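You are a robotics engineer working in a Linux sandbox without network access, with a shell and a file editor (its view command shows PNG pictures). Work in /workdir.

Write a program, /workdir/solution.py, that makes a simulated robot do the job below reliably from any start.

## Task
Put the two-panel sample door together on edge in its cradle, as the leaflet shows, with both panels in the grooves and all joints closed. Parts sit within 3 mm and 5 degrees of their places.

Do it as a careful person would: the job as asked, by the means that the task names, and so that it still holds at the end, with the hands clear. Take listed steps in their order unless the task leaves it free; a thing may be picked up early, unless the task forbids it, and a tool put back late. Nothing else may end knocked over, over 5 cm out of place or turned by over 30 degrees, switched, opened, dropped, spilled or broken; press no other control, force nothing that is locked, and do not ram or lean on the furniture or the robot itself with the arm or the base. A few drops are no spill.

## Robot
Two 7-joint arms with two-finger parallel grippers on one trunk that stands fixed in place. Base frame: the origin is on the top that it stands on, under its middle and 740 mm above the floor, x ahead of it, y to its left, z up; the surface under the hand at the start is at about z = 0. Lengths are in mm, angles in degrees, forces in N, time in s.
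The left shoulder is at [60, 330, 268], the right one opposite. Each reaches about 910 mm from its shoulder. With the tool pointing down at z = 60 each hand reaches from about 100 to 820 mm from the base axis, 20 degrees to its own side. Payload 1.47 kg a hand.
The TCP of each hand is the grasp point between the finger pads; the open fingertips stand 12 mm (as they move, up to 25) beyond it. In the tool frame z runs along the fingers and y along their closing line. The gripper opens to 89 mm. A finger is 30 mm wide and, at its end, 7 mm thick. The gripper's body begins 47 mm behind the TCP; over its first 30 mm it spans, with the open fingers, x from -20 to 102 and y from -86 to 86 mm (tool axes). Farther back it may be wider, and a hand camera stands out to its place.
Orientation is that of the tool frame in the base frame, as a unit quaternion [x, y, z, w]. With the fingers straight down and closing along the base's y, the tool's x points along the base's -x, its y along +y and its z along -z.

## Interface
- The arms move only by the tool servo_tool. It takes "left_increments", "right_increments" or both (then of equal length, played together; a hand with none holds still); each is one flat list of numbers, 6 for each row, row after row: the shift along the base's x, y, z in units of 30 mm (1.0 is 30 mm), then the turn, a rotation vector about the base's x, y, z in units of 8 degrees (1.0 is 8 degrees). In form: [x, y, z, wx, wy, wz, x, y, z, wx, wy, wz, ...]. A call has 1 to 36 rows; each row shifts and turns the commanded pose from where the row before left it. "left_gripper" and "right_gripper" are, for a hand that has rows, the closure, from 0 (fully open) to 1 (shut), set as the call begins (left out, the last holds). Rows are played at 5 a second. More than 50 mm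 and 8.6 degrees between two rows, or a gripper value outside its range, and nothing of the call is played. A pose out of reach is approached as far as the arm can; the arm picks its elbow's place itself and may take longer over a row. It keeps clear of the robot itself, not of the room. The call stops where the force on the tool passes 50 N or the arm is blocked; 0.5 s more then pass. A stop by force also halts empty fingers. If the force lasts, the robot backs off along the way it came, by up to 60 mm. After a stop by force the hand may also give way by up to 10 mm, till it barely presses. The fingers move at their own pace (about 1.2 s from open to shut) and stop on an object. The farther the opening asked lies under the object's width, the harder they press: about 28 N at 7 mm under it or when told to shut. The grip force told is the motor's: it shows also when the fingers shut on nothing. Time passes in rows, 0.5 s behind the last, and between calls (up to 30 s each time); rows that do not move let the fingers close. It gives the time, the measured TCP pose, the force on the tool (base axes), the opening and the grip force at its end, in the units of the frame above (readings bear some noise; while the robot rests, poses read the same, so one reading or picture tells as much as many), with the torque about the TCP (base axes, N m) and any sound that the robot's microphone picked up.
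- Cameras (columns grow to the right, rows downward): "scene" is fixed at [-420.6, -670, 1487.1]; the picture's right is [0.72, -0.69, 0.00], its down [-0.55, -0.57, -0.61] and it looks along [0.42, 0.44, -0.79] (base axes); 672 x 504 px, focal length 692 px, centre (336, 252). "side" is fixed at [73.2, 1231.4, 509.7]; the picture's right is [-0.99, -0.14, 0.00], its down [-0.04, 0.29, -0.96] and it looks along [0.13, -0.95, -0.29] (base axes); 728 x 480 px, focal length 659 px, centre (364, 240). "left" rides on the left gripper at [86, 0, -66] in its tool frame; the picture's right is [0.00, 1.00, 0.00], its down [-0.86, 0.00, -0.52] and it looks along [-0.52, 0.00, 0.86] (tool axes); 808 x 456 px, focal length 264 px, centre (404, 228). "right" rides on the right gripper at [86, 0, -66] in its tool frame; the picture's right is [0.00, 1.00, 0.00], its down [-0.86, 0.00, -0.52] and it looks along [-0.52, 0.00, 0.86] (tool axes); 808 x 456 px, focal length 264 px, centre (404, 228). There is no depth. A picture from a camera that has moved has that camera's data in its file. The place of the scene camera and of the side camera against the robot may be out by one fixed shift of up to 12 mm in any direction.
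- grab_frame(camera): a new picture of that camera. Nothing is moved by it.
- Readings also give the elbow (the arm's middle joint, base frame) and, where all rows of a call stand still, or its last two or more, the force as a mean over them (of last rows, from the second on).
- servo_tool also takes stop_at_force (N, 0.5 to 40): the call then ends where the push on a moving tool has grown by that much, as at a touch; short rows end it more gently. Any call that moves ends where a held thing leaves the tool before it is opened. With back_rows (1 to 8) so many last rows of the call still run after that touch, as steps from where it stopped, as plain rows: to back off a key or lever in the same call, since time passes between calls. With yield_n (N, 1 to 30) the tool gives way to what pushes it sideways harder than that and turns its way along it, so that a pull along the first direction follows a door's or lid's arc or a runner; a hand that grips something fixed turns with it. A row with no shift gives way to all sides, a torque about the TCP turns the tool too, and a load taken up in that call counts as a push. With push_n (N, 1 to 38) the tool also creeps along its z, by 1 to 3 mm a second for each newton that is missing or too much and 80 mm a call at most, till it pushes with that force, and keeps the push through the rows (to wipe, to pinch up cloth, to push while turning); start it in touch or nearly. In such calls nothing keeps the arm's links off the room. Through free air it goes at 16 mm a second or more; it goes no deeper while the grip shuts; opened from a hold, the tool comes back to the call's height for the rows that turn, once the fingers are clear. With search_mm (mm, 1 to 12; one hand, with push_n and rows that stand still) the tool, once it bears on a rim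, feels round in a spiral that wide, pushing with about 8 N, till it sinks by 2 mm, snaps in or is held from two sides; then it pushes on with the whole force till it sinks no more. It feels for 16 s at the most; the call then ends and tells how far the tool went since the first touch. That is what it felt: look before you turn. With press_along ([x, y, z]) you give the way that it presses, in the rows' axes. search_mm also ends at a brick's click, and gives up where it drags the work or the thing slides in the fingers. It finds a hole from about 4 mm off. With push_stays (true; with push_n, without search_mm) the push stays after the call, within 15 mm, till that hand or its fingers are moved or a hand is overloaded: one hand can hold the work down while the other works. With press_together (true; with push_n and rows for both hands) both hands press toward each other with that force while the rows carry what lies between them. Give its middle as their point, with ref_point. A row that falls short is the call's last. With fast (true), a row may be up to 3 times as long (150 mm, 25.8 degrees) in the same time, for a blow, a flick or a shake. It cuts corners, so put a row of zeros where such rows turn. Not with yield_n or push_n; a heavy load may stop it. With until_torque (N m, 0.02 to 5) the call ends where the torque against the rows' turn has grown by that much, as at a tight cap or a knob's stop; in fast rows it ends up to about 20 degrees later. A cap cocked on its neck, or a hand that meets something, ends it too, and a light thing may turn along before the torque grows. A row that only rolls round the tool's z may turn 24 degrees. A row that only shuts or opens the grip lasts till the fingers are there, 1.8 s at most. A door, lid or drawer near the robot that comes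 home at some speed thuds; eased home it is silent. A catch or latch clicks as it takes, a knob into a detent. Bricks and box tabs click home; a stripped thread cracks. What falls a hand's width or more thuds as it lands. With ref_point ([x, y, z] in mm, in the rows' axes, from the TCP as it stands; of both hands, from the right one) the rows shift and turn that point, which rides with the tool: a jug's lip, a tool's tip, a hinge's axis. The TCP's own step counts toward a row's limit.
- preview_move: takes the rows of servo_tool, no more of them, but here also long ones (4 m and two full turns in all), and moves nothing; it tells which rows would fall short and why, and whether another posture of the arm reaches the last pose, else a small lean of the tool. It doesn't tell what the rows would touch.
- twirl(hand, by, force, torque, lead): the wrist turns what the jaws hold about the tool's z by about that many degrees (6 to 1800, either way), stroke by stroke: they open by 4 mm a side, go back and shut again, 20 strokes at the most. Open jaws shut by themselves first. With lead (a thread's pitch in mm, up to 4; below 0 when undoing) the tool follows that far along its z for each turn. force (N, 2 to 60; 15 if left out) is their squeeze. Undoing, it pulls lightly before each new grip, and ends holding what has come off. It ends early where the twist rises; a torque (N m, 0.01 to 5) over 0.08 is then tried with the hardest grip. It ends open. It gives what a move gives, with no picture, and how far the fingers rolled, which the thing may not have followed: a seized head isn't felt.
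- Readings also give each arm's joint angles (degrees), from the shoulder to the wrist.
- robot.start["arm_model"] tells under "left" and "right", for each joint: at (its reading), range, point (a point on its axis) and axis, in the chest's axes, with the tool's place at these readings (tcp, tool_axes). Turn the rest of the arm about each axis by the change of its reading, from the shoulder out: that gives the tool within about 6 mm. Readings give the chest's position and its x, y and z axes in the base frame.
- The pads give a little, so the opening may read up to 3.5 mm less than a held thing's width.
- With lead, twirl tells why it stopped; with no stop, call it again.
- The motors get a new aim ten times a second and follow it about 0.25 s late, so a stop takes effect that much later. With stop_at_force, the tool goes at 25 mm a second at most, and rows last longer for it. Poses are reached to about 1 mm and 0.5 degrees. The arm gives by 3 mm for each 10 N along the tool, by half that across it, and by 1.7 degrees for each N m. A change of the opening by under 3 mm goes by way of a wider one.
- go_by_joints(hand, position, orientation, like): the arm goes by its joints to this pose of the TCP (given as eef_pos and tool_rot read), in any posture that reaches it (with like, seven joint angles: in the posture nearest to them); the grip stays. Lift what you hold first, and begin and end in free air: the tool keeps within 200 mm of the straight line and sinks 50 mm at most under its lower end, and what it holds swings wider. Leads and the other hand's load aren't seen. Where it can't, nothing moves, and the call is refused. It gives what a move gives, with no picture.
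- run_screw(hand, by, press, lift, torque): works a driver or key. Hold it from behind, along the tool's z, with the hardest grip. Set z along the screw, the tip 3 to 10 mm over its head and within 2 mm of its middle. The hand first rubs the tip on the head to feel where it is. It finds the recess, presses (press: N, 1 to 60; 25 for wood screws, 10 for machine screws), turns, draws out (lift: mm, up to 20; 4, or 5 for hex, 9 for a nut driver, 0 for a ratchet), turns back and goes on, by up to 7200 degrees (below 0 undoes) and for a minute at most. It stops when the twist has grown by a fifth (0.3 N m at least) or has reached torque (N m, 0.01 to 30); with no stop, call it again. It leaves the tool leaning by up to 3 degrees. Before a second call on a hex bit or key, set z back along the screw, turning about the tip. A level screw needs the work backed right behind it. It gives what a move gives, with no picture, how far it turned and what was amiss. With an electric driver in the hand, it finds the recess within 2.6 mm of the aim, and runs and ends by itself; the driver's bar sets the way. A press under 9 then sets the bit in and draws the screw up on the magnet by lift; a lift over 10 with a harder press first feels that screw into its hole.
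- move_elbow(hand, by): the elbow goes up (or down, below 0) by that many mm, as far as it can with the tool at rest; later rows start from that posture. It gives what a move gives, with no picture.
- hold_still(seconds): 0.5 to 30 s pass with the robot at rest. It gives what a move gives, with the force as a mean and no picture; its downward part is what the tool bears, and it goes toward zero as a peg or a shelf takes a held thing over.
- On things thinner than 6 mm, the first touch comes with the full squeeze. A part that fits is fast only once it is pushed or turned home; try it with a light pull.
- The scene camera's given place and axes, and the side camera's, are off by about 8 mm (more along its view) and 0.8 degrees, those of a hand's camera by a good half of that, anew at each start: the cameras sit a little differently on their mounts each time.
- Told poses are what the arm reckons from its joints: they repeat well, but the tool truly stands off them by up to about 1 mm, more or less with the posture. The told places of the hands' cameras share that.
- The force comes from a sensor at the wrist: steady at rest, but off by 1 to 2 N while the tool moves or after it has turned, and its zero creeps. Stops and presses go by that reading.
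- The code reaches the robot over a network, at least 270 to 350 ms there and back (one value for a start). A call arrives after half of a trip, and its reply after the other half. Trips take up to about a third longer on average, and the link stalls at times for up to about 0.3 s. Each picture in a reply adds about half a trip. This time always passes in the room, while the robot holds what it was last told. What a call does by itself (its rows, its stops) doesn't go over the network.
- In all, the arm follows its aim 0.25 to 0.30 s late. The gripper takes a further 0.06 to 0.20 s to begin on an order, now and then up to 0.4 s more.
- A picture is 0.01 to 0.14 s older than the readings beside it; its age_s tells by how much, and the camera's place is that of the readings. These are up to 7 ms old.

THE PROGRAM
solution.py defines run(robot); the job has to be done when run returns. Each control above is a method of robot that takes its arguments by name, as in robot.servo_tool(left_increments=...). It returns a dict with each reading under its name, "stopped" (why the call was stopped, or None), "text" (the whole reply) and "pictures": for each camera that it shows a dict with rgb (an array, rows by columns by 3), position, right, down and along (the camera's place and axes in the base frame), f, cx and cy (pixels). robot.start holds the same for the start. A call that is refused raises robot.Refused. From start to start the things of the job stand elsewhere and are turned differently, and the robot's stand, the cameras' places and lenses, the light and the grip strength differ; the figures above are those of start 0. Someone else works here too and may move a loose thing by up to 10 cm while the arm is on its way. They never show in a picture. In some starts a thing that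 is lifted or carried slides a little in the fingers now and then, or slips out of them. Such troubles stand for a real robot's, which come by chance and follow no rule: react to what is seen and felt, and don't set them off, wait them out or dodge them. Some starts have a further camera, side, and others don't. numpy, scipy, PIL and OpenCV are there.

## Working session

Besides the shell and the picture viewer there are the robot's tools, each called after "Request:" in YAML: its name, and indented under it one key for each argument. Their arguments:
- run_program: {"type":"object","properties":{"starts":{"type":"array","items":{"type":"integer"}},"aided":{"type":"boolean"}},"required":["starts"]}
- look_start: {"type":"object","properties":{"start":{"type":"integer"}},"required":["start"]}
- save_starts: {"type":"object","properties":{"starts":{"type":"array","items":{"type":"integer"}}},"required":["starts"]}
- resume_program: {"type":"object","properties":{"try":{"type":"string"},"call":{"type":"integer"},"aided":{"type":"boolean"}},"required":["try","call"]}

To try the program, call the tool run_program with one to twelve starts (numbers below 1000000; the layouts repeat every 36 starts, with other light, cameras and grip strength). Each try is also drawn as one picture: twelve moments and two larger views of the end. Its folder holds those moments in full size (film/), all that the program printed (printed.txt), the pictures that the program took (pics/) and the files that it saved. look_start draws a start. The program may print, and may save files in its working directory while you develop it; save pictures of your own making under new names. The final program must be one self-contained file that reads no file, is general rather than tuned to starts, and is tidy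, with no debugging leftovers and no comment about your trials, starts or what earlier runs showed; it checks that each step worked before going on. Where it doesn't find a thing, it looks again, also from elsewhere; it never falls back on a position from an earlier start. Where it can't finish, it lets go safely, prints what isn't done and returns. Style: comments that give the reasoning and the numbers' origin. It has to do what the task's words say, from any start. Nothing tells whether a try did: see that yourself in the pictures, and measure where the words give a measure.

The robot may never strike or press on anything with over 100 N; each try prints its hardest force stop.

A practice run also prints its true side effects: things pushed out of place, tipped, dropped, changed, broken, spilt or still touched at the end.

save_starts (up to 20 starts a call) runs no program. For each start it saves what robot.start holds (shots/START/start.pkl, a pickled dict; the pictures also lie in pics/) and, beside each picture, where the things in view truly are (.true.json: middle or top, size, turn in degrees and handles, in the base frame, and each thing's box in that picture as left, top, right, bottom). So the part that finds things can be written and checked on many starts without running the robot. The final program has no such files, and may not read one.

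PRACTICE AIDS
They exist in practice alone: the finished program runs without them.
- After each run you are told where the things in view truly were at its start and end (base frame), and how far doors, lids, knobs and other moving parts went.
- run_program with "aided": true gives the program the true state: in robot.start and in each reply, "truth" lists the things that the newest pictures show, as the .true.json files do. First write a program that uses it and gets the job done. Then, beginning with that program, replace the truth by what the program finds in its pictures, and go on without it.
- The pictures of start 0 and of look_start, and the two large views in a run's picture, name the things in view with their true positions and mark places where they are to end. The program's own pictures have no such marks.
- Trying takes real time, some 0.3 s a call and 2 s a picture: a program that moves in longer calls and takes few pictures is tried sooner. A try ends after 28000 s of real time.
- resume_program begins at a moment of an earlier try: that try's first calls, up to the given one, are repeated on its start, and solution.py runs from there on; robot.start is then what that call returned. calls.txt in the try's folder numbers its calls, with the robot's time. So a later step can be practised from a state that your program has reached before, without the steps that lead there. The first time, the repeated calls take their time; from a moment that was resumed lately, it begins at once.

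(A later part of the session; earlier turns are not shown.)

```bash
cd /workdir; cat src/7_fallen.py
```

```text
# ----------------------------------------------------------------------------------------------
# A fallen panel is wider than the grip opens, and too thin for a finger to get under it. So the
# fingertips drag it to the side of a fixture, and one finger then tips it up against that.
# A footprint is the level frame on the table under a panel, with x along its long edges.
# ----------------------------------------------------------------------------------------------

FLAT = pose(HALF_PANEL[0] * EZ, turn(EY, 90))       # a lying panel, in its footprint
FOOT = np.array([-HALF_PANEL[2], 0, 2])             # the middle of the edge that it tips about
TIPPED = pose(FOOT + 2 * EX, turn(EY, 30)) @ pose(HALF_PANEL[2] * EZ)
DRAG_OPENING = 70   # the fingertips then stand 16 inside the long edges
RUB = 8             # half a stroke of the rubbing that goes with a drag
STANDOFF = 28       # from the fixture, which leaves the panel room to be turned square to it

Drag = namedtuple("Drag", "hand joints tools end")


def tipping_pose(tilt, reach, lean, yaw, spin):
    """The open hand with a corner of one fingertip at `reach` from the foot, `tilt` above the
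    table. It leans away from the foot, and by `spin` along the panel's edge."""
    axes = turn(EY, lean) @ -np.c_[EY, EX, EZ] @ turn(EZ, yaw) @ turn(EY, spin)
    corner = np.array([15, -FULL_OPENING / 2, fingertip(FULL_OPENING)])
    return pose(FOOT + reach * bearing(0, tilt), axes) @ pose(-corner)


# The finger comes down behind the free edge, presses on it and lifts it by friction. By a tilt of
# 25 degrees the edge has ridden onto the pad, which can then slide on under the panel.
TIPPING = np.array([tipping_pose(*stage) for stage in [
    (0, 154, 5, 8, 0), (0, 144, 5, 8, 0), (14, 144, 5, 8, 25), (25, 144, 10, -3, 25),
    (32, 141, 30, 0, 25), (41, 134, 30, 0, 0)]])
# The same by the other corner, and by the other finger.
TIPPINGS = np.array([np.diag([1, side, 1, 1]) @ TIPPING @ np.diag([side * finger, finger, 1, 1])
                     for side in both(-1) for finger in both(-1)])


def footprint(panel):
    normal = panel.pose[:3, 0] * np.copysign(1, panel.pose[2, 0])
    along = Rotation.align_vectors(EZ, normal)[0].apply(panel.pose[:3, 2])
    return pose(panel.place * (1, 1, 0), np.c_[along, np.cross(EZ, along), EZ])


def is_flat(panel):
    return panel.points()[:, 2].max() < 2 * HALF_PANEL[0] + 4


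def level_line(panel):
    """The level direction in a panel's face; if it slopes by under 4 degrees, a short edge's."""
    level = np.cross(EZ, panel.pose[:3, 0])
    return unit(level) if length(level) > 0.07 else footprint(panel)[:3, 1]


def facing_like(footprints, other):
    """The footprints, or their half turns, whichever are turned less against another."""
    opposed = footprints[..., :3, 0] @ other[:3, 0] < 0
    return footprints @ pose(axes=turn(EZ, 180 * opposed))


def drag_cost(footprints, other):
    """A degree of turning takes as long as 3 mm of the way."""
    angle = np.degrees(np.arccos(np.abs(footprints[..., :3, 0] @ other[:3, 0]).clip(0, 1)))
    return length(footprints[..., :3, 3] - other[:3, 3]) + 3 * angle


def docks_near(bench, place):
    """Footprints with the foot against a fixture's side, of which 35 to each hand back it."""
    docks = []
    for fixture in bench.having(CRADLE, BLOCK, RACK):       # not the leaflet, which stands loose
        for side in pose(axes=turn(EZ, range(0, 360, 90))):
            out, along, _ = np.abs(fixture.shape.high @ side[:3, :3])
            abreast = carry(inverse(fixture.pose @ side), place[None])[0, 1]
            docks += [fixture.pose @ side @ pose((out - FOOT[0], y, 0)) for y in
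                      np.unique((abreast + np.arange(-900, 901, 30)).clip(*both(along - 35)))]
    return np.array(docks)


def plan_tipping(bench, panel, dock, goals):
    """A transfer that begins with tipping the panel up at a dock, or None.

    goals: pairs of a pose and the travel into it, the preferred first.
    """
    room, tipped = bench.room([panel]), dock @ TIPPED
    for goal, tools in itertools.product(goals, dock @ TIPPINGS):
        way = np.r_[raised(tools[:1], LIFT), tools]
        if room.gap(moved(way, hand_balls(FULL_OPENING)), table=-FAR).min() < 4:
            continue
        grasp = inverse(tipped) @ tools[-1], 2 * HALF_PANEL[0], 0, True, 0, FULL_OPENING, 10
        plan = plan_transfer(bench, panel, tipped, np.rec.array([grasp], GRASP), *goal)
        joints = plan and plan.hand.approach(way, FULL_OPENING, panel)
        if joints is not None:
            return plan._replace(pick=Stroke(FULL_OPENING, joints), tipping=tools)
    return None


def plan_drag(bench, panel, end):
    """The way to drag a panel straight to a footprint with both fingertips on it, or None.

    Their friction can shift the panel, but twist it only while it is sliding anyway. So they rub
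    it to and fro as they go, and even then it follows but 0.6 of their turn.
    """
    start, normal, level = footprint(panel), panel.pose[:3, 0], level_line(panel)
    end, room = facing_like(end, start), bench.room([panel])
    rows = np.arange(6 * max(4, int(drag_cost(start, end) / 20)) + 1)
    rubbing = pose(np.outer(RUB * np.sin(rows * np.pi / 3), level @ start[:3, :3]),
                   turn(EZ, (1 / 0.6 - 1) * difference(start, end)[5] * rows / rows[-1]))
    moves = straight_way(start, end, len(rows)) @ rubbing @ inverse(start)
    # On a slope the fingers touch with their uphill edges, 15 from their middles.
    height = (HALF_PANEL[0] + 15 * length(normal[:2])) / max(abs(normal[2]), 0.3)
    for yaw in (0, 180, 90, 270)[:4 if is_flat(panel) else 2]:
        tools = moves @ pose(panel.place + (height + fingertip(DRAG_OPENING)) * EZ,
                             turn(EZ, yaw) @ np.c_[np.cross(EZ, level), level, -EZ])
        way = np.r_[raised(tools[:1], LIFT), tools[::6]]
        if room.gap(moved(np.r_[way, tools], hand_balls(DRAG_OPENING)), table=-FAR).min() > 3:
            for hand in sorted(bench.hands, key=lambda h: length(h.arm.shoulder - panel.place)):
                joints = hand.approach(way, DRAG_OPENING, panel)
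                if joints is not None:
                    return Drag(hand, joints, tools, end)
    return None


def plan_route(bench, panel, ends, is_usable):
    """The first drag on a route to the nearest usable one of some footprints, or None."""
    here, flat, room, random = footprint(panel), is_flat(panel), bench.room([panel]), bench.random
    stops = here @ pose(random.normal(0, 140, (900, 3)) * (1, 1, 0),
                        turn(EZ, random.normal(0, 40, 900) * random.integers(0, 2, 900)))
    stops = np.r_[pose(ends[:, :3, 3], here[:3, :3]), stops]
    stops = stops[bench.free_room(panel, stops @ FLAT) > 4][:120]
    # Drawn along what it leans on, a panel goes on leaning.
    leaning = pose(np.outer(range(-240, 241, 40), level_line(panel))) @ here
    nodes = np.r_[[here, here], ends, stops, leaning]
    as_it_lies = [0, *range(len(nodes) - len(leaning), len(nodes))]
    costs = np.array([drag_cost(nodes, node) for node in nodes]) + 40
    if not flat:    # there's no telling how it will come down, so look again soon
        costs[as_it_lies] *= 3
        costs = np.maximum(costs, costs.T)
    # Node 1 stands for having arrived: it is one step from each end, and from nowhere else.
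    costs[1] = costs[:, 1] = np.inf
    costs[1, 2:2 + len(ends)] = 1
    outline = np.pad(PANEL.probes[::5], ((0, 0), (0, 1)))

    def is_clear(i, j):
        if j == 1:
            return np.isfinite(costs[j, i]) and is_usable(i - 2)
        lying = inverse(here) @ panel.pose if i in as_it_lies else FLAT
        way = straight_way(nodes[i], facing_like(nodes[j], nodes[i]), 15)
        gaps = room.gap(moved(way @ lying, outline), table=-FAR)
        needed = min(gaps[0], 7 * flat) - 3 if i in as_it_lies else 4
        return gaps.min() > needed and (i > 0 or plan_drag(bench, panel, nodes[j]))

    route = clear_route(costs, is_clear, 1500)
    return route and plan_drag(bench, panel, nodes[route[1]])


def plan_retrieval(bench, panel, goals):
    """The next step in getting a fallen panel to one of some goals: a Drag, a Transfer or None."""
    here, docks = footprint(panel), docks_near(bench, panel.place)
    docks = docks[bench.free_room(panel, docks @ pose(STANDOFF * EX) @ FLAT) > RUB]
    tipping = cache(lambda i: plan_tipping(bench, panel, docks[i], goals))
    for i in np.argsort(drag_cost(docks, here))[:2 * is_flat(panel)]:
        off = np.abs(difference(pose(), inverse(docks[i]) @ facing_like(here, docks[i])))[[0, 1, 5]]
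        if (off < (2.5, 7, 1.5)).all() and tipping(i):
            return tipping(i)
        if (off < (STANDOFF + 8, 15, 7)).all() and tipping(i):
            # Rubbed along the fixture, with the fingers going on by a little, it comes flush.
            if drag := plan_drag(bench, panel, docks[i] @ pose(-6 * EX)):
                return drag
    return plan_route(bench, panel, docks @ pose(STANDOFF * EX), tipping)


def drag_panel(panel, plan):
    """From above a panel, press on it, take it along and see where it has got to."""
    hand, bench = plan.hand, plan.hand.bench
    if not hand.slide(shifted(plan.tools[0], -12 * EZ), 4, stop_at_force=3):
        raise Trouble("the fingers don't meet the fallen panel")
    hand.press(plan.tools[[0] * 5], 4, -EZ)
    caught = hand.press(plan.tools, 4, -EZ, stop_at_force=15)
    hand.slide(raised(hand.aim, LIFT), 12)
    bench.bodies.remove(panel)
    seen = find_near([hand.snap()], PANEL, plan.end @ FLAT, bench.bodies, (0.1, 8, 8, 15, 0.1, 0.1))
    log("  dragged", difference(footprint(panel), plan.end), "off", seen and difference(plan.end @ FLAT, seen.pose))  # DEV
    if seen:
        bench.bodies.append(seen)
    else:
        bench.unsure.append(hand.tool[:3, 3])
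    if caught:
        raise Trouble("the fallen panel is caught on something")


def tip_up(hand, tools):
    """From behind a docked panel's edge, tip it up till it stands between the open fingers."""
    inward = unit(tools[1, :3, 3] - tools[0, :3, 3])
    hand.slide(shifted(tools[1], 10 * inward), 2, stop_at_force=5)
    hand.press([tools[1]] * 8, 7, inward)
    for start, end, slope in zip(tools[1:], tools[2:], (0.12, 0.35)):     # toward the foot
        hand.press(straight_way(start, end, 15), 7, unit(inward - slope * EZ))
    if any(hand.slide(tool, 3, stop_at_force=15) for tool in tools[4:]):
        raise Trouble("the finger didn't get under the fallen panel")
```

```bash
cd /workdir; cat src/8_job.py
```

```text
# ----------------------------------------------------------------------------------------------
# The job.
# ----------------------------------------------------------------------------------------------

# A place in the door: the part's pose in the cradle's frame, and how far above that it first
# meets anything. They are listed in the leaflet's order.
Seat = namedtuple("Seat", "name shape pose travel")
STILE_TOP = CRADLE_FLOOR + 2 * HALF_WIDE
RAIL_HEIGHT, PANEL_HEIGHT = STILE_TOP + SHOULDER, STILE_TOP - GROOVE_DEPTH + HALF_PANEL[2]
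TENON = TENON_TIP - SHOULDER
PANEL_TRAVEL, RACK_TRAVEL = GROOVE_DEPTH + SHOULDER + TENON_TIP, 20
SEATS = [
    Seat("bottom stile", STILE, pose((STILE_TOP - HALF_WIDE) * EZ), CHEEK_TOP - CRADLE_FLOOR),
    Seat("middle rail", TWIN_RAIL, pose(RAIL_HEIGHT * EZ), TENON),
    Seat("right end rail", END_RAIL, pose((0, -RAIL_PITCH, RAIL_HEIGHT)), TENON),
    Seat("left end rail", END_RAIL, pose((0, RAIL_PITCH, RAIL_HEIGHT), turn(EZ, 180)), TENON),
    Seat("left panel", PANEL, pose((0, RAIL_PITCH / 2, PANEL_HEIGHT)), PANEL_TRAVEL),
    Seat("right panel", PANEL, pose((0, -RAIL_PITCH / 2, PANEL_HEIGHT)), PANEL_TRAVEL),
    Seat("top stile", STILE, pose((RAIL_HEIGHT + SHOULDER + HALF_WIDE) * EZ, turn(EY, 180)), TENON)]
PATIENCE = 6                # setbacks in a row after which the job is given up
HOVER = 12                  # height above first contact at which a held part is measured
# Offsets for one try after another, along the pads and across them. The eased ends of tenons
# and panels find their slots from 2 off.
PECKS = [(0, 0), (0, 0), (2, 0), (-2, 0), (0, 1.5), (0, -1.5), (0, 0), (4, 0), (-4, 0), (0, 0)]


def misfit(part, goal):
    """How far a part is from a goal pose, or from a half turn of it that is as good."""
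    return min((apart(part.pose, goal @ twin) for twin in part.shape.twins),
               key=lambda entry: entry[1])


class Job:
    def __init__(self, robot):
        self.bench = Bench(robot)
        self.plan = None        # the latest transfer

    def goal(self, seat):
        return self.bench.cradle.pose @ seat.pose

    def occupant(self, seat):
        """The part that sits in a seat, within the task's 3 mm and 5 degrees."""
        for part in self.bench.having(seat.shape):
            distance, angle = misfit(part, self.goal(seat))
            if distance < 2.6 and angle < 4:
                return part
        return None

    def seated(self):
        return [part for part in map(self.occupant, SEATS) if part]

    def loose(self):
        seated = self.seated()
        return [part for part in self.bench.parts() if part not in seated]

    def uppermost(self, part):
        """The part itself, or the top one of those that lie on it."""
        for _ in SEATS:
            over = [other for other in self.loose() if other is not part
                    and lies_over(other, part) and not lies_over(part, other)]
            if not over:
                break
            part = over[0]
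        return part

    def advance(self, seat):
        """Do the next thing toward filling a seat."""
        bench = self.bench
        candidates = [part for part in self.loose() if part.shape is seat.shape]
        if not candidates:
            raise Trouble(f"the {seat.name} is nowhere to be seen")
        in_cradle = [part for part in self.loose()
                     if (np.abs(carry(inverse(bench.cradle.pose), part.points())[:, :2])
                         < (HALF_THICK + 8, STILE_END + 8)).all(1).any()]
        # A panel that leans on the frame pushes that out of true, so it has to go first.
        in_cradle.sort(key=lambda part: part.shape is not PANEL)
        # The groove of the right stile already points the right way.
        candidates.sort(key=lambda part: (self.uppermost(part) is not part) - (part in in_cradle)
                        - 2 * (part.shape is STILE) * part.pose[2, 2] * seat.pose[2, 2]
                        + (part.shape is PANEL and abs(part.pose[2, 0]) > 0.3) / 2)
        for wanted in candidates:
            in_the_way = [part for part in in_cradle if wanted not in in_cradle[:1]]
            part = self.uppermost((in_the_way + [wanted])[0])
            log("== advance", seat.name, NAMES[part.shape], part.place, "wanted" if part is wanted else "in the way", "tilt %.0f" % np.degrees(np.arccos(abs(part.pose[2, 0]))))  # DEV
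            if self.handle(part, seat if part is wanted else None):
                return
        raise Trouble("a part lies where no grasp gets it")

    def handle(self, part, seat):
        """Take a part to a seat or a step toward it, or with no seat just out of the way.
        Returns whether there was a way to."""
        self.bench.inspect(part)
        if part in self.seated():       # it has sprung back
            return True
        if self.bench.unsure and not self.bench.setbacks:
            raise Trouble("something nearby has moved")
        plan = seat and self.plan_seating(part, part.pose, seat)
        if plan:
            self.pick(part, plan)
            self.insert(part, plan)
            return True
        return (self.lay_aside(part, seat) or (part.shape is PANEL and self.retrieve(part, seat))
                or self.make_room(part))

    def plan_seating(self, part, origin, seat):
        grasps = grasps_of(part.shape)
        usable = with_room(self.bench.room([part]), origin, grasps[grasps.firm])[0]
        return plan_transfer(self.bench, part, origin, usable, self.goal(seat), seat.travel)

    def retrieve(self, panel, seat):
        """Do the next thing toward getting a fallen panel into a seat, or else into the rack.
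        Returns whether there was anything to do."""
        goals = [(self.goal(seat), seat.travel)] if seat else []
        goals += [(slot, RACK_TRAVEL) for slot in self.resting_poses(panel, seat)]
        plan = plan_retrieval(self.bench, panel, goals)
        if isinstance(plan, Drag):
            self.come_over(plan.hand, Stroke(DRAG_OPENING, plan.joints), panel)
            drag_panel(panel, plan)
        elif plan:
            self.pick(panel, plan)
            self.insert(panel, plan)
        return plan is not None

    def resting_poses(self, part, seat):
        """Poses of a part on free stretches of the table, the handiest first."""
        bench, shape = self.bench, part.shape
        if shape is PANEL:      # once it lies flat, no grasp gets it again
            slots = [rack.pose @ slot for rack in bench.having(RACK) for slot in RACK_SLOTS]
            others = [other for other in bench.parts() if other is not part]
            return [slot for slot in slots if not sunk(Body(PANEL, slot), others, 1)]
        along = part.pose[:3, shape.high.argmax()]
        level = unit(along * (1, 1, 0) if abs(along[2]) < 0.9 else part.pose[:3, 0] * (1, 1, 0))
        axes = Rotation.align_vectors(level, along)[0].as_matrix() @ part.pose[:3, :3]
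        roll = np.degrees(np.arctan2(np.cross(axes[:, 0], EZ) @ level, axes[2, 0])) % 90
        # On the nearest face, or as it leans now; it then settles when the fingers open.
        rests = [turn(level, by) @ axes for by in (roll, roll - 90) if abs(by) < 65]
        rests += [axes] if 10 < roll < 80 else []
        if shape is STILE and seat and len(rests) == 1 and axes[2, 2] * seat.pose[2, 2] < 0.5:
            rests = [turn(EX, 90)]      # stood on end, it can be taken again any way round
        rests = np.array([pose(-(shape.corners @ rest[2]).min() * EZ, rest) for rest in rests])
        low, high = bench.extent
        spots = grid(np.arange(150, high[0], 40), np.arange(low[1], high[1], 40), [0])
        poses = pose(spots[:, None], turn(EZ, np.arange(0, 360, 45))).reshape(-1, 1, 4, 4) @ rests
        poses = poses.reshape(-1, 4, 4)
        gaps = bench.free_room(part, poses, 30)
        reach = np.min([np.abs(length(poses[:, :2, 3] - hand.arm.shoulder[:2]) - 400)
                        for hand in bench.hands], 0)
        costs = (reach / 150 + length(poses[:, :3, 3] - part.place) / 300 - gaps / 20
                 + bench.random.random(len(poses)))
        return poses[gaps > 25][np.argsort(costs[gaps > 25])]

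    def plan_aside(self, part, seat):
        """A transfer to a free place, from which the part can go to its seat if one is given."""
        found = []
        usable = with_room(self.bench.room([part]), part.pose, grasps_of(part.shape))[0]
        for where in self.resting_poses(part, seat)[:40]:
            plan = plan_transfer(self.bench, part, part.pose, usable, where, RACK_TRAVEL)
            if not plan:
                continue
            cost = plan.cost
            if seat and is_square(plan.grasp.pose):
                onward = self.plan_seating(part, plan.goal, seat)
                cost += onward.cost if onward else 20
            found.append((cost, plan))
            if min(found, key=first)[0] < 5 + len(found) / 2:       # good enough by now
                break
        return min(found, key=first)[1] if found else None

    def make_room(self, part):
        """Lay aside a neighbour of a part that no grasp gets where it lies."""
        balls = part_balls(part.shape, part.pose)
        gaps = [(ball_gap(balls, part_balls(other.shape, other.pose)), other)
                for other in self.loose() if other is not part and other.shape is not PANEL]
        for gap, other in sorted(gaps, key=first):
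            if gap < (150 if part.shape is PANEL else 50) and self.uppermost(other) is other:
                self.bench.inspect(other)
                if self.lay_aside(other, None):
                    return True
        return False

    def lay_aside(self, part, seat):
        plan = self.plan_aside(part, seat)
        if plan:
            self.pick(part, plan)
            if part.shape is PANEL:
                self.insert(part, plan)
            else:
                self.set_down(plan.hand, plan.goal, plan.place)
        return plan is not None

    def confirm(self, hand, part):
        """Make sure by one picture that nobody has moved the part."""
        if self.bench.has_gone([hand.snap()], part):
            self.bench.forget(part)
            raise Trouble("a part is no longer where it was")

    def come_over(self, hand, stroke, part):
        hand.other.park()
        hand.open_to(stroke.opening)
        hand.travel(stroke.joints)
        self.confirm(hand, part)

    def pick(self, part, plan):
        self.plan, hand = plan, plan.hand
        tool = [*plan.tipping, plan.origin @ plan.grasp.pose][0]
        log("  pick", hand.name, "cost", plan.cost, "tcp", plan.grasp.pose[:3, 3], "z", plan.grasp.pose[:3, 2], "width", plan.grasp.width, "to", plan.goal[:3, 3].round(), plan.pick.opening, plan.place.opening)  # DEV
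        self.come_over(hand, plan.pick, part)
        if hand.slide(tool, 5, stop_at_force=8) and apart(hand.tool, tool)[0] > 3:
            raise Trouble("the fingers met something on their way down")
        self.confirm(hand, part)
        if len(plan.tipping):
            tip_up(hand, plan.tipping)
        hand.width = plan.grasp.width * plan.grasp.firm     # in other grasps the part may roll
        hand.open_to(hand.width - 12)
        if not hand.gripping() or hand.opening > plan.grasp.width + 2:
            raise Trouble("the fingers didn't close on the part")
        hand.held, hand.grip = part, squared(inverse(hand.tool) @ plan.origin)
        for other in self.loose():
            if other is not part and lies_over(other, part):
                # One's tenon is caught in the other's groove: draw them apart first.
                away = unit((part.place - other.place) * (1, 1, 0))
                hand.slide(shifted(hand.aim, 14 * away + 0.5 * EZ), 4, stop_at_force=8)
        if hand.slide(raised(hand.aim, LIFT), 5, stop_at_force=15):
            raise Trouble("the part didn't come up freely")

    def look_at_door(self, hand, watched):
        """Pictures by a hand, and by the other if it watches, lined up on the cradle."""
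        views = [hand.snap()] + ([hand.other.snap()] if watched else [])
        fit(views, {}, self.bench.bodies, anchors=[self.bench.cradle])
        return views

    def measure_held(self, hand, watched):
        """Find the held part in fresh pictures, which are returned."""
        part = hand.held
        part.pose = hand.tool @ hand.grip
        views = self.look_at_door(hand, watched)
        hand.check_hold()
        # The pads leave it three ways to slide: along their faces, and about their normal.
        closing = np.abs(hand.grip[1, :3]) > 0.7
        spread = np.r_[np.where(closing, 0.5, 6), np.where(closing, 6, 0.2)]
        others = [body for body in self.bench.bodies if body is not part]
        guess, pivot = hand.tool @ squared(hand.grip), inverse(hand.grip)[:3, 3]
        seen = (find_near(views, part.shape, guess, others, spread, pivot)
                or find_near(views, part.shape, guess, others, spread * (1 + 2 * (spread > 1)), pivot))
        if seen is None:
            raise Trouble("the held part doesn't show where it should")
        shown = fit(views, {seen: spread}, others, 2)[seen] < 2.5       # the rest stays as it was
        change = difference(pose(), inverse(part.pose) @ seen.pose) * shown
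        log("  held", len(views), "moved", difference(part.pose, seen.pose), "share", seen.share, "shown", shown * 1, *[v.tweak for v in views])  # DEV
        part.pose = part.pose @ nudge(change)
        hand.grip = inverse(hand.tool) @ part.pose
        return views

    def bring_watcher(self, hand, goal, directions):
        """Send the other hand's camera to see the held part, and its way to a goal, from about
        one of some directions. Returns whether it found a place."""
        way = hand.arm.follow(hand.joints, goal @ inverse(hand.grip))
        postures = [hand.joints] + ([] if way is None else list(way[::-3]))
        shape = hand.held.shape
        corners = grid(*zip(shape.low, shape.high))
        points = np.r_[carry(hand.tool @ hand.grip, corners), carry(goal, corners) - 40 * EZ]
        ways = [bearing(azimuth, up) for azimuth in range(0, 360, 15) for up in (15, 30, 45)]
        eyes = [(3 - 3 * np.dot(directions, way).max() + distance / 150, points.mean(0) + distance * way)
                for way in ways for distance in (250, 320, 400, 500)
                if np.dot(directions, way).max() > 0.15]
        vantages = hand.other.vantages(points, eyes, hand.other.planner(postures))
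        log("  watcher", [round(float(v[0]), 1) for v in vantages])  # DEV
        return any(hand.other.reach(joints, margin) for margin in (30, 18) for _, joints in vantages[:4])

    def check_grooves(self, hand):
        """While the grooves are in doubt, look at those sides of a held rail that were hidden."""
        bench, rail = self.bench, hand.held
        for side in np.tile(np.abs(rail.grooves).argsort(), 2):
            if bench.read_grooves()[1] < SURE and abs(rail.grooves[side]) < SURE:
                where = hand.tool @ hand.grip
                normal = where[:3, 1] * both(1)[side]
                if self.bring_watcher(hand, where, [turn(EZ, bench.random.normal(0, 15)) @ normal]):
                    rail.grooves += groove_signs(self.measure_held(hand, True), rail, bench.bodies)
                    log("  grooves in hand", side, rail.grooves)  # DEV
        is_twin = bench.read_grooves()[0] is rail
        if is_twin != (rail.shape is TWIN_RAIL) or not (is_twin or rail.grooves.argmax() == 1):
            raise Trouble("a rail's grooves aren't where they seemed to be")

    def lower(self, hand, aim, travel, watched):
        """Lower a held part onto an aim; returns whether it has arrived, by feel and by sight."""
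        part, home = hand.held, aim @ inverse(hand.grip)
        if part.shape is PANEL:
            # A corner that lands on a tenon turns the panel in the fingers with no force to
            # feel, and it would go on to lever that rail out: look once it has just entered.
            entered = (travel - 7) * EZ
            hand.slide(shifted(home, entered), 2.5, stop_at_force=4)
            self.measure_held(hand, watched)
            if (np.divide(apart(part.pose, shifted(aim, entered)), (3.5, 1.5)) > 1).any():
                return False
        # The arm gives by up to 8 before the push has grown to 10 N.
        if not hand.slide(shifted(home, -8 * EZ), 2.5, stop_at_force=10):
            hand.slide(hand.tool, 4)
        log("  inserted", difference(home, hand.tool))  # DEV
        if not -4 < hand.tool[2, 3] - home[2, 3] < 2:
            return False
        part.pose = aim
        return not self.bench.has_gone(self.look_at_door(hand, watched), part)

    def insert(self, part, plan):
        """Bring a held part over its seat, line it up by sight and lower it home by feel."""
        bench, hand = self.bench, plan.hand
        hand.travel(plan.place.joints)
        if part.shape in RAILS:
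            self.check_grooves(hand)
        # A slide in the fingers shows best along the pads' normal.
        watched = self.bring_watcher(hand, plan.goal, both(hand.tool[:3, 1]))
        above = (plan.travel + HOVER) * EZ
        closing = unit(hand.tool[:3, 1] * (1, 1, 0))
        for sideways, inward in PECKS:
            before = hand.grip
            self.measure_held(hand, watched)
            aim = shifted(plan.goal, sideways * np.cross(closing, EZ) + inward * closing)
            hover = shifted(aim, above) @ inverse(hand.grip)
            hand.slide(hover, 4)
            if (np.divide(apart(before, hand.grip), (5, 2)) > 1).any():
                continue        # so large a correction wants another look
            if self.lower(hand, aim, plan.travel, watched):
                break
            hand.slide(hover, 8)
        else:
            raise Trouble("a part doesn't go in")
        self.release(hand, plan.place.opening, plan.goal)
        views = self.look_at_door(hand, watched)
        fit(views, {part: SNUG}, bench.bodies)
        log("  seated", difference(plan.goal, part.pose), np.round(support(views, part, bench.bodies)))  # DEV

    def release(self, hand, opening, where):
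        hand.held.pose, hand.held = where, None
        hand.open_to(opening)
        hand.slide(raised(hand.aim, LIFT), 12)

    def set_down(self, hand, where, stroke):
        hand.travel(stroke.joints)
        home = where @ inverse(hand.grip)
        if not hand.slide(shifted(home, 25 * EZ), 5, stop_at_force=5):
            hand.slide(shifted(home, -16 * EZ), 2.5, stop_at_force=5)
        self.release(hand, stroke.opening, where)
        self.bench.unsure.append(where[:3, 3])

    def let_go(self, hand):
        """Put a held part back where it came from or, failing that, right here by feel."""
        try:
            hand.slide(raised(hand.aim, 30), 5, stop_at_force=15)
            hand.other.park()
            self.set_down(hand, self.plan.origin, self.plan.pick)
        except Trouble as trouble:
            log("TROUBLE while putting back", trouble)  # DEV
            if hand.held and hand.gripping():
                part, hand.held = hand.held, None
                hand.slide(shifted(hand.aim, -hand.aim[2, 3] * EZ), 4, stop_at_force=4)
                hand.held = part

    def recover(self):
        """Get the hands empty and clear after a step has failed."""
        bench = self.bench
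        for hand in bench.hands:
            if hand.held and hand.gripping():
                self.let_go(hand)
            if hand.held or hand.reading("grip_force") > 5:
                hand.open_to(hand.opening + 12)
            if hand.held:
                hand.held.pose = hand.tool @ hand.grip
                bench.forget(hand.held)
                hand.held = None
            if bench.room().gap(moved(hand.tool, finger_balls(hand.opening)), table=110) < 25:
                bench.unsure.append(hand.tool[:3, 3])
                hand.slide(raised(hand.aim, LIFT), 5, stop_at_force=10)

    def empty_seats(self):
        return [seat for seat in SEATS if not (self.bench.cradle and self.occupant(seat))]

    def run(self):
        bench = self.bench
        for _ in range(60):
            try:
                if not bench.surveyed:
                    bench.survey()
                bench.search()
                bench.tell_rails_apart()
                if not self.empty_seats():
                    break
                self.advance(self.empty_seats()[0])
                bench.setbacks = 0
            except (Trouble, bench.robot.Refused) as trouble:
                log("TROUBLE", trouble)  # DEV
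                bench.setbacks += 1
                with contextlib.suppress(Trouble, bench.robot.Refused):
                    self.recover()
                if bench.setbacks == PATIENCE:
                    print(f"Giving up: {trouble}.")
                    break
        for hand in bench.hands:
            with contextlib.suppress(Trouble):
                hand.park()


def run(robot):
    robot = Spy(robot)  # DEV
    job = Job(robot)
    job.run()
    wanting = [seat.name for seat in job.empty_seats()]
    print("Not in place: " + ", ".join(wanting) + "." if wanting else "The door is together.")
```

```bash
cd /workdir; cat src/5_bench.py; cat src/6_grasp.py
```

```text
# ----------------------------------------------------------------------------------------------
# The bench: what is known of the things, and the looks that keep it up to date.
# ----------------------------------------------------------------------------------------------

# Camera places (x, y) and the spots they look at, for a first look at all that the arms reach.
OVERVIEW = {
    "left": [(500, 130, 380, 200), (240, 50, 300, 130), (300, 350, 300, 350),
             (530, 450, 390, 450), (430, 740, 360, 640), (170, 660, 260, 620)],
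    "right": [(170, -580, 280, -480), (480, -520, 380, -420), (300, -280, 330, -280),
              (530, -180, 390, -150), (220, -50, 330, -50), (380, 150, 380, 150)]}
OVERVIEW_HEIGHT = 470       # the fingers then pass 70 above the leaflet, the tallest thing
SURE = 1.2                  # evidence that settles the grooves; one clear look gives about 0.9
KIT = (STILE, 2), (PANEL, 2), (RAIL, 3)


def block(xs, ys, zs):
    """A box along the base's axes, for a Room."""
    return (pose(), *np.array([xs, ys, zs], float).T)


class Bench:
    """The robot and what is known of the things around it."""

    def __init__(self, robot):
        self.robot, self.state = robot, robot.start
        self.random = np.random.default_rng(0)
        self.hands = [Hand("left", self), Hand("right", self)]
        self.bodies, self.cradle, self.overview, self.extent = [], None, [], None
        self.surveyed = False
        self.lost = []          # parts as they lay when they were last seen
        self.unsure = []        # places where something seems to have changed
        self.setbacks = 0       # steps that have failed in a row
        # Till they have been seen, anything may stand on the table, and a wall right behind it.
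        self.fences = [block((200, FAR), both(FAR), (0, 275)),
                       block((680, FAR), both(FAR), (0, FAR))]

    def call(self, control, **arguments):
        """Run one of the robot's controls; returns why it was stopped, or None."""
        self.state = getattr(self.robot, control)(**arguments)
        watch(self, control)  # DEV
        return self.state["stopped"]

    def room(self, without=()):
        without = [*without, *(hand.held for hand in self.hands)]
        return Room(self.fences + [(body.pose @ frame, low, high)
                                   for body in self.bodies if body not in without
                                   for frame, low, high in body.shape.boxes])

    def free_room(self, part, poses, rim=0):
        """For poses of a part on the table, its least gap to other things, to a rim along the
        table's edge and to a wider one round the robot's feet."""
        balls, (low, high) = moved(poses, part_balls(part.shape)), self.extent
        robot = np.concatenate([MAST_BALLS[:4]] + [hand.arm.column[:1] for hand in self.hands])
        inside = np.minimum(balls[..., :2] - low, high - balls[..., :2]).min((1, 2))
        return np.min([self.room([part]).gap(balls, table=-FAR), inside - rim,
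                       ball_gap(balls, robot) - rim - 30], 0)

    def having(self, *shapes):
        return [body for body in self.bodies if body.shape in shapes]

    def parts(self):
        return self.having(STILE, PANEL, *RAILS)

    def missing(self):
        """The shapes of which not all parts are known, and how many of each are wanting."""
        wanting = [(shape, count - len(self.having(*(RAILS if shape is RAIL else [shape]))))
                   for shape, count in KIT]
        return [(shape, count) for shape, count in wanting if count > 0]

    def look_over(self, jitter=0):
        """Pictures of the whole table. Their rolls differ, which lets the mounts be measured."""
        views = []
        for hand in self.hands:
            hand.other.park()
            used = np.zeros(3)
            for x, y, *spot in OVERVIEW[hand.name]:
                eye = np.r_[self.random.normal((x, y), jitter), OVERVIEW_HEIGHT]
                planner, found = hand.planner(), []
                for roll in range(0, 360, 30):
                    tool = hand.camera.tool_pose(eye, np.r_[spot, 0], roll)
                    if planner.room.gap(moved(tool, planner.tool_balls)) > 25:
                        found += [(cost + used @ tool[:3, 1] / 2, joints) for cost, joints
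                                  in planner.ranked_postures(tool, hand.joints, margin=20)[:1]]
                if found:
                    hand.travel(min(found, key=first)[1])
                    views.append(hand.snap())
                    used += hand.tool[:3, 1]
        return views

    def look(self, target, direction, distance, hands=None, leeway=25):
        """A picture of a target from about a direction, by whichever hand gets there best.

        Returns a list of that one view, or an empty one if there is no such place.
        """
        sides = unit(np.cross(direction, (0.01, 0.02, 1))) @ turn(direction, np.arange(0, 360, 45))
        eyes = [(off / 20 + 2 * (scale - 1), target + scale * distance * turn(side, off) @ direction)
                for scale in (1, 1.25, 1.6) for off in (0, leeway / 2, leeway)
                for side in sides[:8 if off else 1]]
        found = []
        for hand in hands or self.hands:
            must_park = np.abs(hand.other.joints - PARKED).max() > 25
            found += [(cost + 0.5 * must_park, hand, joints) for cost, joints
                      in hand.vantages(target[None], eyes, hand.planner([PARKED]))]
        for _, hand, joints in sorted(found, key=first)[:6]:
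            hand.other.park()
            if hand.reach(joints) or hand.reach(joints, 18):
                return [hand.snap()]
        log("  no look at", target, direction)  # DEV
        return []

    def look_round(self, target, count, elevation, distance, hands=None):
        azimuth = self.random.uniform(0, 360)
        return [view for i in range(count) for view in
                self.look(target, bearing(azimuth + 360 * i / count, elevation), distance, hands)]

    def lines(self, views):
        """The lines in space at this job's end of the table; another job's things lie beyond."""
        lines = lines_in_space(views)
        return lines[(np.abs(lines - self.cradle.place) < 610).all((1, 2))]

    def survey(self):
        """Find the cradle, measure the cameras' mounts on it, and find all the rest."""
        for hand in self.hands:
            hand.slide(shifted(hand.aim, max(0, 350 - hand.aim[2, 3]) * EZ))
        views, cameras = self.overview, [hand.camera for hand in self.hands]
        for jitter in (0, 40):
            views += self.look_over(jitter)
            calibrate(views)
            self.bodies = find(views, lines_in_space(views), CRADLE, [])
            if not self.bodies:
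                continue
            self.cradle = self.bodies[0]
            if self.cradle.pose[0, 0] < 0:
                self.cradle.pose = self.cradle.pose @ CRADLE.twins[1]
            fit(views, {self.cradle: UPRIGHT}, [], 2, cameras=cameras)
            lines = self.lines(views)
            for shape in (LEAFLET, BLOCK, RACK):
                self.bodies += find(views, lines, shape, self.bodies)
            if len(self.bodies) == len(FIXTURES):
                break
        if self.cradle is None:
            raise Trouble("the cradle is nowhere to be seen")
        self.find_parts(views, lines)
        self.fence_in()
        # Close pictures pin the mounts down along the view, where the high ones can't.
        close = [view for hand in self.hands[::-1]
                 for view in self.look_round(self.cradle.place, 3, 55, 250, [hand])]
        spreads = {body: UPRIGHT if body.shape in FIXTURES else LOOSE
                   for body in self.having(CRADLE, STILE, RAIL)}
        for reach in (4, 2):
            fit(views + close, spreads, self.bodies, reach, cameras=cameras)
        self.surveyed = True
        log("surveyed", [c.error for c in cameras], self.extent, *[(NAMES[b.shape], b.place.round(1)) for b in self.bodies])  # DEV

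    def fence_in(self):
        """Measure the table's blue top. The wall stands at its far edge. The next job begins
        595 to the right of the cradle, with a low jig in front and its own leaflet behind."""
        spots = self.cradle.place + grid(range(-500, 600, 10), range(-570, 800, 10), [0])
        blue = 0
        for view in self.overview:
            cells, in_view = view.sight(spots)
            blue = blue + (in_view & (view.warmth[cells] < view.camera.table_warmth + 0.04))
        self.extent = np.percentile(spots[blue >= 3, :2], (0.5, 99.5), axis=0)
        self.fences = [block((self.extent[1, 0], FAR), both(FAR), (0, FAR)),
                       block((150, FAR), (-FAR, self.extent[0, 1] - 22), (0, 45)),
                       block((330, FAR), (-FAR, self.extent[0, 1] - 100), (0, 275))]

    def find_parts(self, views, lines):
        """Add the missing parts that the views show."""
        for rack, slot in itertools.product(self.having(RACK), RACK_SLOTS):
            # A panel in a slot of the rack can only lean, and slide along the slot.
            if len(self.having(PANEL)) < 2:
                panel = find_near(views, PANEL, rack.pose @ slot, self.bodies,
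                                  (1.5, 6, 0.1, 0.05, 3, 0.5), pivot=(0, 0, -62))
                self.bodies += [panel] if panel and panel.share > 0.58 else []
        for shape, count in self.missing():
            self.bodies += find(views, lines, shape, self.bodies, count)
        # A rail that has merely been nudged has its grooves where they were.
        for rail, old, twin in itertools.product(self.having(RAIL), self.lost, RAIL.twins):
            if old.shape in RAILS and max(apart(rail.pose @ twin, old.pose)) < 15:
                rail.shape, rail.pose, rail.grooves = old.shape, rail.pose @ twin, old.grooves

    def has_gone(self, views, part):
        """Whether pictures that should show a part, to within a few mm, fail to do so."""
        trial = Body(part.shape, part.pose)
        others = [body for body in self.bodies if body is not part]
        views = [view for view in views if length(view.eye - part.place) < 600]
        fit(views, {trial: SNUG}, others, 6)
        shown, expected = support(views, trial, others)
        if expected > 50 and shown < 0.5 * expected: log("  doubt", NAMES[part.shape], part.place, len(views), round(shown), expected, difference(part.pose, trial.pose))  # DEV
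        return expected > 50 and (shown < 0.33 * expected or apart(part.pose, trial.pose)[0] > 4)

    def notice(self, view):
        """Note where a part on the table seems to have gone."""
        self.unsure += [part.place for part in self.parts()
                        if all(hand.held is not part for hand in self.hands)
                        and self.has_gone([view], part)]

    def forget(self, part):
        log("  FORGET", NAMES[part.shape], part.place)  # DEV
        self.bodies.remove(part)
        self.lost.append(part)
        self.unsure.append(part.place)

    def search(self):
        """Look round wherever something seems to have changed, and then, for as long as a part
        is missing, all over the table."""
        visited = np.full((1, 2), FAR)
        for attempt in range(6):
            places = [place[:2] for place in self.unsure if length(visited - place[:2]).min() > 130]
            if places:
                visited = np.r_[visited, places[:1]]
                views = self.look_round(np.r_[places[0], 20], 5, 62, 400)
            elif self.missing() and attempt < len(visited) + 1:
                views = self.look_over(40)
            else:
                break
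            if len(views) > 2:
                for part in self.parts():
                    if self.has_gone(views, part):
                        self.forget(part)
                if self.missing():
                    self.find_parts(views, self.lines(views))
            log("searched", places[:1], *[(NAMES[b.shape], b.place.round(1)) for b in self.parts()])  # DEV
        self.unsure = []

    def inspect(self, part, hands=None):
        """Measure a part closely, from both sides."""
        # The looks go across its length; aslant at a panel's faces or a standing rail's edges.
        along = part.pose[:3, part.shape.high.argmax()]
        across, up = unit(np.cross(along, EZ)), EZ
        if abs(along[2]) > 0.7:
            across = unit(part.pose[:3, 1 if part.shape in RAILS else 0] * (1, 1, 0))
            up = EZ + 0.6 * np.cross(EZ, across * np.sign(across[0]))
        distance = 230 if part.shape is STILE else 190
        views = [view for side in both(1) for view in
                 self.look(part.place, unit(side * across + up), distance, hands)]
        if len(views) < 2:
            views += self.look_round(part.place, 3, 65, distance + 40)
        others = [body for body in self.bodies if body is not part]
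        seen = find_near(views, part.shape, part.pose, others, (2, 2, 2, 1, 1, 1))
        log("  recheck", NAMES[part.shape], len(views), part.place, seen and (difference(part.pose, seen.pose), round(seen.share, 2)))  # DEV
        if seen is None:
            self.forget(part)
            raise Trouble("a part is no longer where it was")
        part.pose = seen.pose
        return views

    def read_grooves(self):
        """The rail that most likely has two grooves, and by how much evidence that reading, with
        the likelier side for each of the others, beats the next best."""
        rails = self.having(*RAILS)
        gains = np.array([rail.grooves.min() for rail in rails] + [0.0] * (3 - len(rails)))
        twin = (rails + [None] * 3)[gains.argmax()]
        return twin, min([np.ptp(np.sort(gains)[-2:])]
                         + [np.ptp(rail.grooves) for rail in rails if rail is not twin])

    def tell_rails_apart(self):
        """Look at the sides of new rails, and name all by the grooves seen so far."""
        for rail in self.having(RAIL):
            rail.grooves = groove_signs(self.inspect(rail), rail, self.bodies)
            rail.shape = END_RAIL
        twin = self.read_grooves()[0]
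        for rail in self.having(*RAILS):
            rail.shape = TWIN_RAIL if rail is twin else END_RAIL
            if rail is not twin and rail.grooves[0] > rail.grooves[1]:
                rail.pose, rail.grooves = rail.pose @ pose(axes=turn(EZ, 180)), rail.grooves[::-1]
        log("grooves", *[(r.place.round(), r.grooves) for r in self.having(*RAILS)])  # DEV
# ----------------------------------------------------------------------------------------------
# Grasps. A grasp is the tool's pose in the part's frame. One is picked that suits both where
# the part lies and where it has to go: a flat rail, say, is taken with the tool leaning by
# 45 degrees, and stands upright once the tool leans by 45 degrees the other way.
# ----------------------------------------------------------------------------------------------

LIFT = 70           # straight way up from a grasp, and down to one
ARRIVAL = 45        # how far above first contact the arm arrives with a part
LEAST_DIP = 0.45    # the tool points down by 27 degrees or more, or the wrist would meet the table
LEAST_GAP = 1.7     # between the fingers and other things, which are known to about 1
PAD = grid(np.linspace(-15, 15, 7), [0], np.linspace(-36, 0, 9))      # from the fingertip

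GRASP = np.dtype([("pose", float, (4, 4)), ("width", float), ("cost", float), ("firm", bool),
                  ("least_dip", float), ("opening", float), ("gap", float)])
Transfer = namedtuple("Transfer", "cost hand grasp origin goal travel pick place tipping",
                      defaults=[()])
Stroke = namedtuple("Stroke", "opening joints")     # the fingers and the arm above a grasp


def grasps_across(size, axis):
    """Tool poses and costs for gripping a box along an axis, with enough of the pads on it."""
    thin, _, long = np.eye(3)[np.argsort(size * (1, 1, 1.5))]       # a tenon counts as long
    across, on_faces = np.cross(axis, long), axis.max() > 0.99
    spots = [np.linspace(*both(0.85 * half), 11 if 30 < half < 100 else 19)
             for half in (max(long @ size, 25), max(np.abs(across) @ size, 10))]
    spots = grid(*spots, [0]) @ np.array([long, across, axis])
    axes = [np.c_[np.cross(side * axis, along), side * axis, along]
            for along in turn(axis, np.arange(0, 360, 15)) @ long for side in both(1)]
    at_tips = pose(spots[:, None], axes).reshape(-1, 4, 4)
    pads = carry(at_tips, PAD)
    touching = (np.abs(pads) < size).all(-1)
    middle = (pads * touching[..., None]).sum(1) / (touching.sum(1, keepdims=True) + 1e-9)
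    costs = 2 * np.maximum(0, 0.7 - touching.mean(1)) + length(middle) / 70
    good = touching.mean(1) > min(0.18, touching.mean(1).max() / 3)
    if axis @ thin < 0.99:
        # The pads must bear on both lips of a groove, or on both edges, or the part rolls.
        needed = HALF_GROOVE if on_faces else abs(np.sign(axis) * size @ across)
        spare = np.minimum((pads @ across).max(1), -(pads @ across).min(1)) - needed
        good &= spare > 3
        costs += np.maximum(0, 5 - spare) / 3
    return at_tips[good] @ pose(-fingertip(2 * np.abs(axis) @ size) * EZ), costs[good]


@cache
def grasps_of(shape):
    """All grasps of a shape, as a table.

    The firm ones close on opposite faces of its body. The others take a tenon, or opposite
    edges of a part that leans on something; they are only good for laying it down elsewhere.
    """
    thin, wide, long = np.eye(3)[np.argsort(shape.high)]
    boxes, found = shape.boxes, []
    least_dip = -0.01 if shape is PANEL else LEAST_DIP      # panels are held higher up
    axes = [thin, *(turn(long, np.arange(-45, 46, 15)) @ wide)]
    for (i, (_, low, high)), axis in itertools.product(enumerate(boxes), axes):
        width, on_faces = np.abs(axis) @ (high - low), axis.max() > 0.99
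        if width < FULL_OPENING - 20:
            tools, costs = grasps_across((high - low) / 2, axis)
            tools, costs = shifted(tools, (low + high) / 2), costs + 2 * (i > 0) + 2 * (not on_faces)
            good = ((Room(boxes).gap(moved(tools, PALM_BALLS), table=-FAR) > 8)
                    & (Room(boxes[:i]).gap(moved(tools, finger_balls(width)), table=-FAR) > 2))
            found += [(tool, width, cost, i == 0 and on_faces, least_dip, 0, 0)
                      for tool, cost in zip(tools[good], costs[good])]
    return np.rec.array(found, GRASP)


def is_square(grasp):
    """Whether a grasp closes on faces, and not on edges."""
    return np.abs(grasp[:3, 1]).max() > 0.99


def squared(grip):
    """A part's pose in the tool frame, once the pads have centred it and laid it flat."""
    axes = grip[:3, :3]
    normal = axes[:, np.abs(axes[1]).argmax()]
    if is_square(inverse(grip)):
        axes = Rotation.align_vectors(np.sign(normal[1]) * EY, normal)[0].as_matrix() @ axes
    return pose(grip[:3, 3] * (1, 0, 1), axes)


def raised(tools, by):
    """Tool poses lifted as straight up as the plane of their pads allows. A nearly level tool
    draws back as well, since it's only used where there's no room above."""
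    closing, along = tools[..., :3, 1], tools[..., :3, 2]
    up = unit(EZ - closing * closing[..., 2:])
    return pose(by * unit(up - 2 * along * (along[..., 2:] > -LEAST_DIP))) @ tools


def finger_room(room, tools, width):
    """For grasp poses: the best opening to come and go with, and the least gap that it leaves."""
    table = -1      # its height is known better than any part's, and a light touch does no harm
    plays = np.array([12, 7, 4])
    gaps = np.minimum(room.gap(moved(tools, hand_balls(width)), 10, table), plays[:, None] - 1)
    free = gaps[0] > 0
    for play, gap in zip(plays, gaps if free.any() else []):
        way = np.array([raised(tools[free], by) for by in (0, 15, 35, LIFT)])
        on_way = room.gap(moved(way, hand_balls(width + 2 * play)), 10, table).min(0)
        gap[free] = np.minimum(gap[free], on_way) + play / 50
    return width + 2 * plays[gaps.argmax(0)], gaps.max(0)


def with_room(room, where, grasps):
    """Those grasps of a part in a given pose that leave the hand room, each with its opening
    and gap, and their indices."""
    tools, grasps = where @ grasps.pose, grasps.copy()
    grasps.gap, dipped = 0, -tools[:, 2, 2] > grasps.least_dip
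    for width in np.unique(grasps.width[dipped]):
        some = dipped & (grasps.width == width)
        grasps.opening[some], grasps.gap[some] = finger_room(room, tools[some], width)
    index = np.flatnonzero(grasps.gap > LEAST_GAP)
    return grasps[index], index


def plan_transfer(bench, part, origin, grasps, goal, travel):
    """The best way to take a part by one of its usable grasps from one pose to another, into
    which it goes straight down by `travel`; None if no grasp suits both."""
    room, options = bench.room([part]), []
    for end in goal @ np.array(part.shape.twins):
        gives, index = with_room(room, end, grasps)
        costs = (gives.cost + 1.5 / np.minimum(gives.gap, grasps.gap[index])
                 + 4 + 2 * ((origin + end) @ gives.pose)[:, 2, 2]
                 + bench.setbacks * bench.random.random(len(index)) / 2)    # try something else
        best = {}       # for each direction of the tool, the best place on the part
        for i in np.argsort(costs):
            best.setdefault(gives.pose[i, :3, :3].tobytes(), i)
        options += [(costs[i], grasps[index[i]], end, gives.opening[i]) for i in best.values()]
    planners = {hand: hand.planner([PARKED], [part]) for hand in bench.hands}
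    best, blocked = None, dict.fromkeys(bench.hands, 0)
    for cost, grasp, end, release in sorted(options, key=first):
        if best and cost + 0.5 > best.cost:
            break
        pick, place = origin @ grasp.pose, end @ grasp.pose
        for hand, planner in planners.items():
            planner.tool_balls = hand_balls(grasp.opening)
            take = planner.stroke([raised(pick, LIFT), pick])
            give = take and planner.stroke([shifted(place, (travel + ARRIVAL) * EZ), place], take[1])
            if not give or (best and best.cost < cost + take[0] + give[0] + 0.1) or blocked[hand] > 2:
                continue
            reached = planner.path(PARKED, take[1], 18, bench.random)
            planner.tool_balls = np.r_[hand_balls(grasp.width),
                                       part_balls(part.shape, inverse(grasp.pose))]
            if reached and planner.path(take[1], give[1], 18, bench.random):
                best = Transfer(cost + take[0] + give[0], hand, grasp, origin, end, travel,
                                Stroke(grasp.opening, take[1]), Stroke(release, give[1]))
            else:
                log("    plan without path", hand.name, bool(reached))  # DEV
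                blocked[hand] += 1
    return best


def lies_over(upper, lower):
    """Whether one body would be in the way if another were lifted."""
    for by in (4, 8, 12, 18, 25, 35, 50):
        relative = inverse(upper.pose) @ shifted(lower.pose, by * EZ)
        if (upper.shape.holds(carry(relative, lower.shape.points), -1.5).any()
                or lower.shape.holds(carry(inverse(relative), upper.shape.points), -1.5).any()):
            return True
    return False
```

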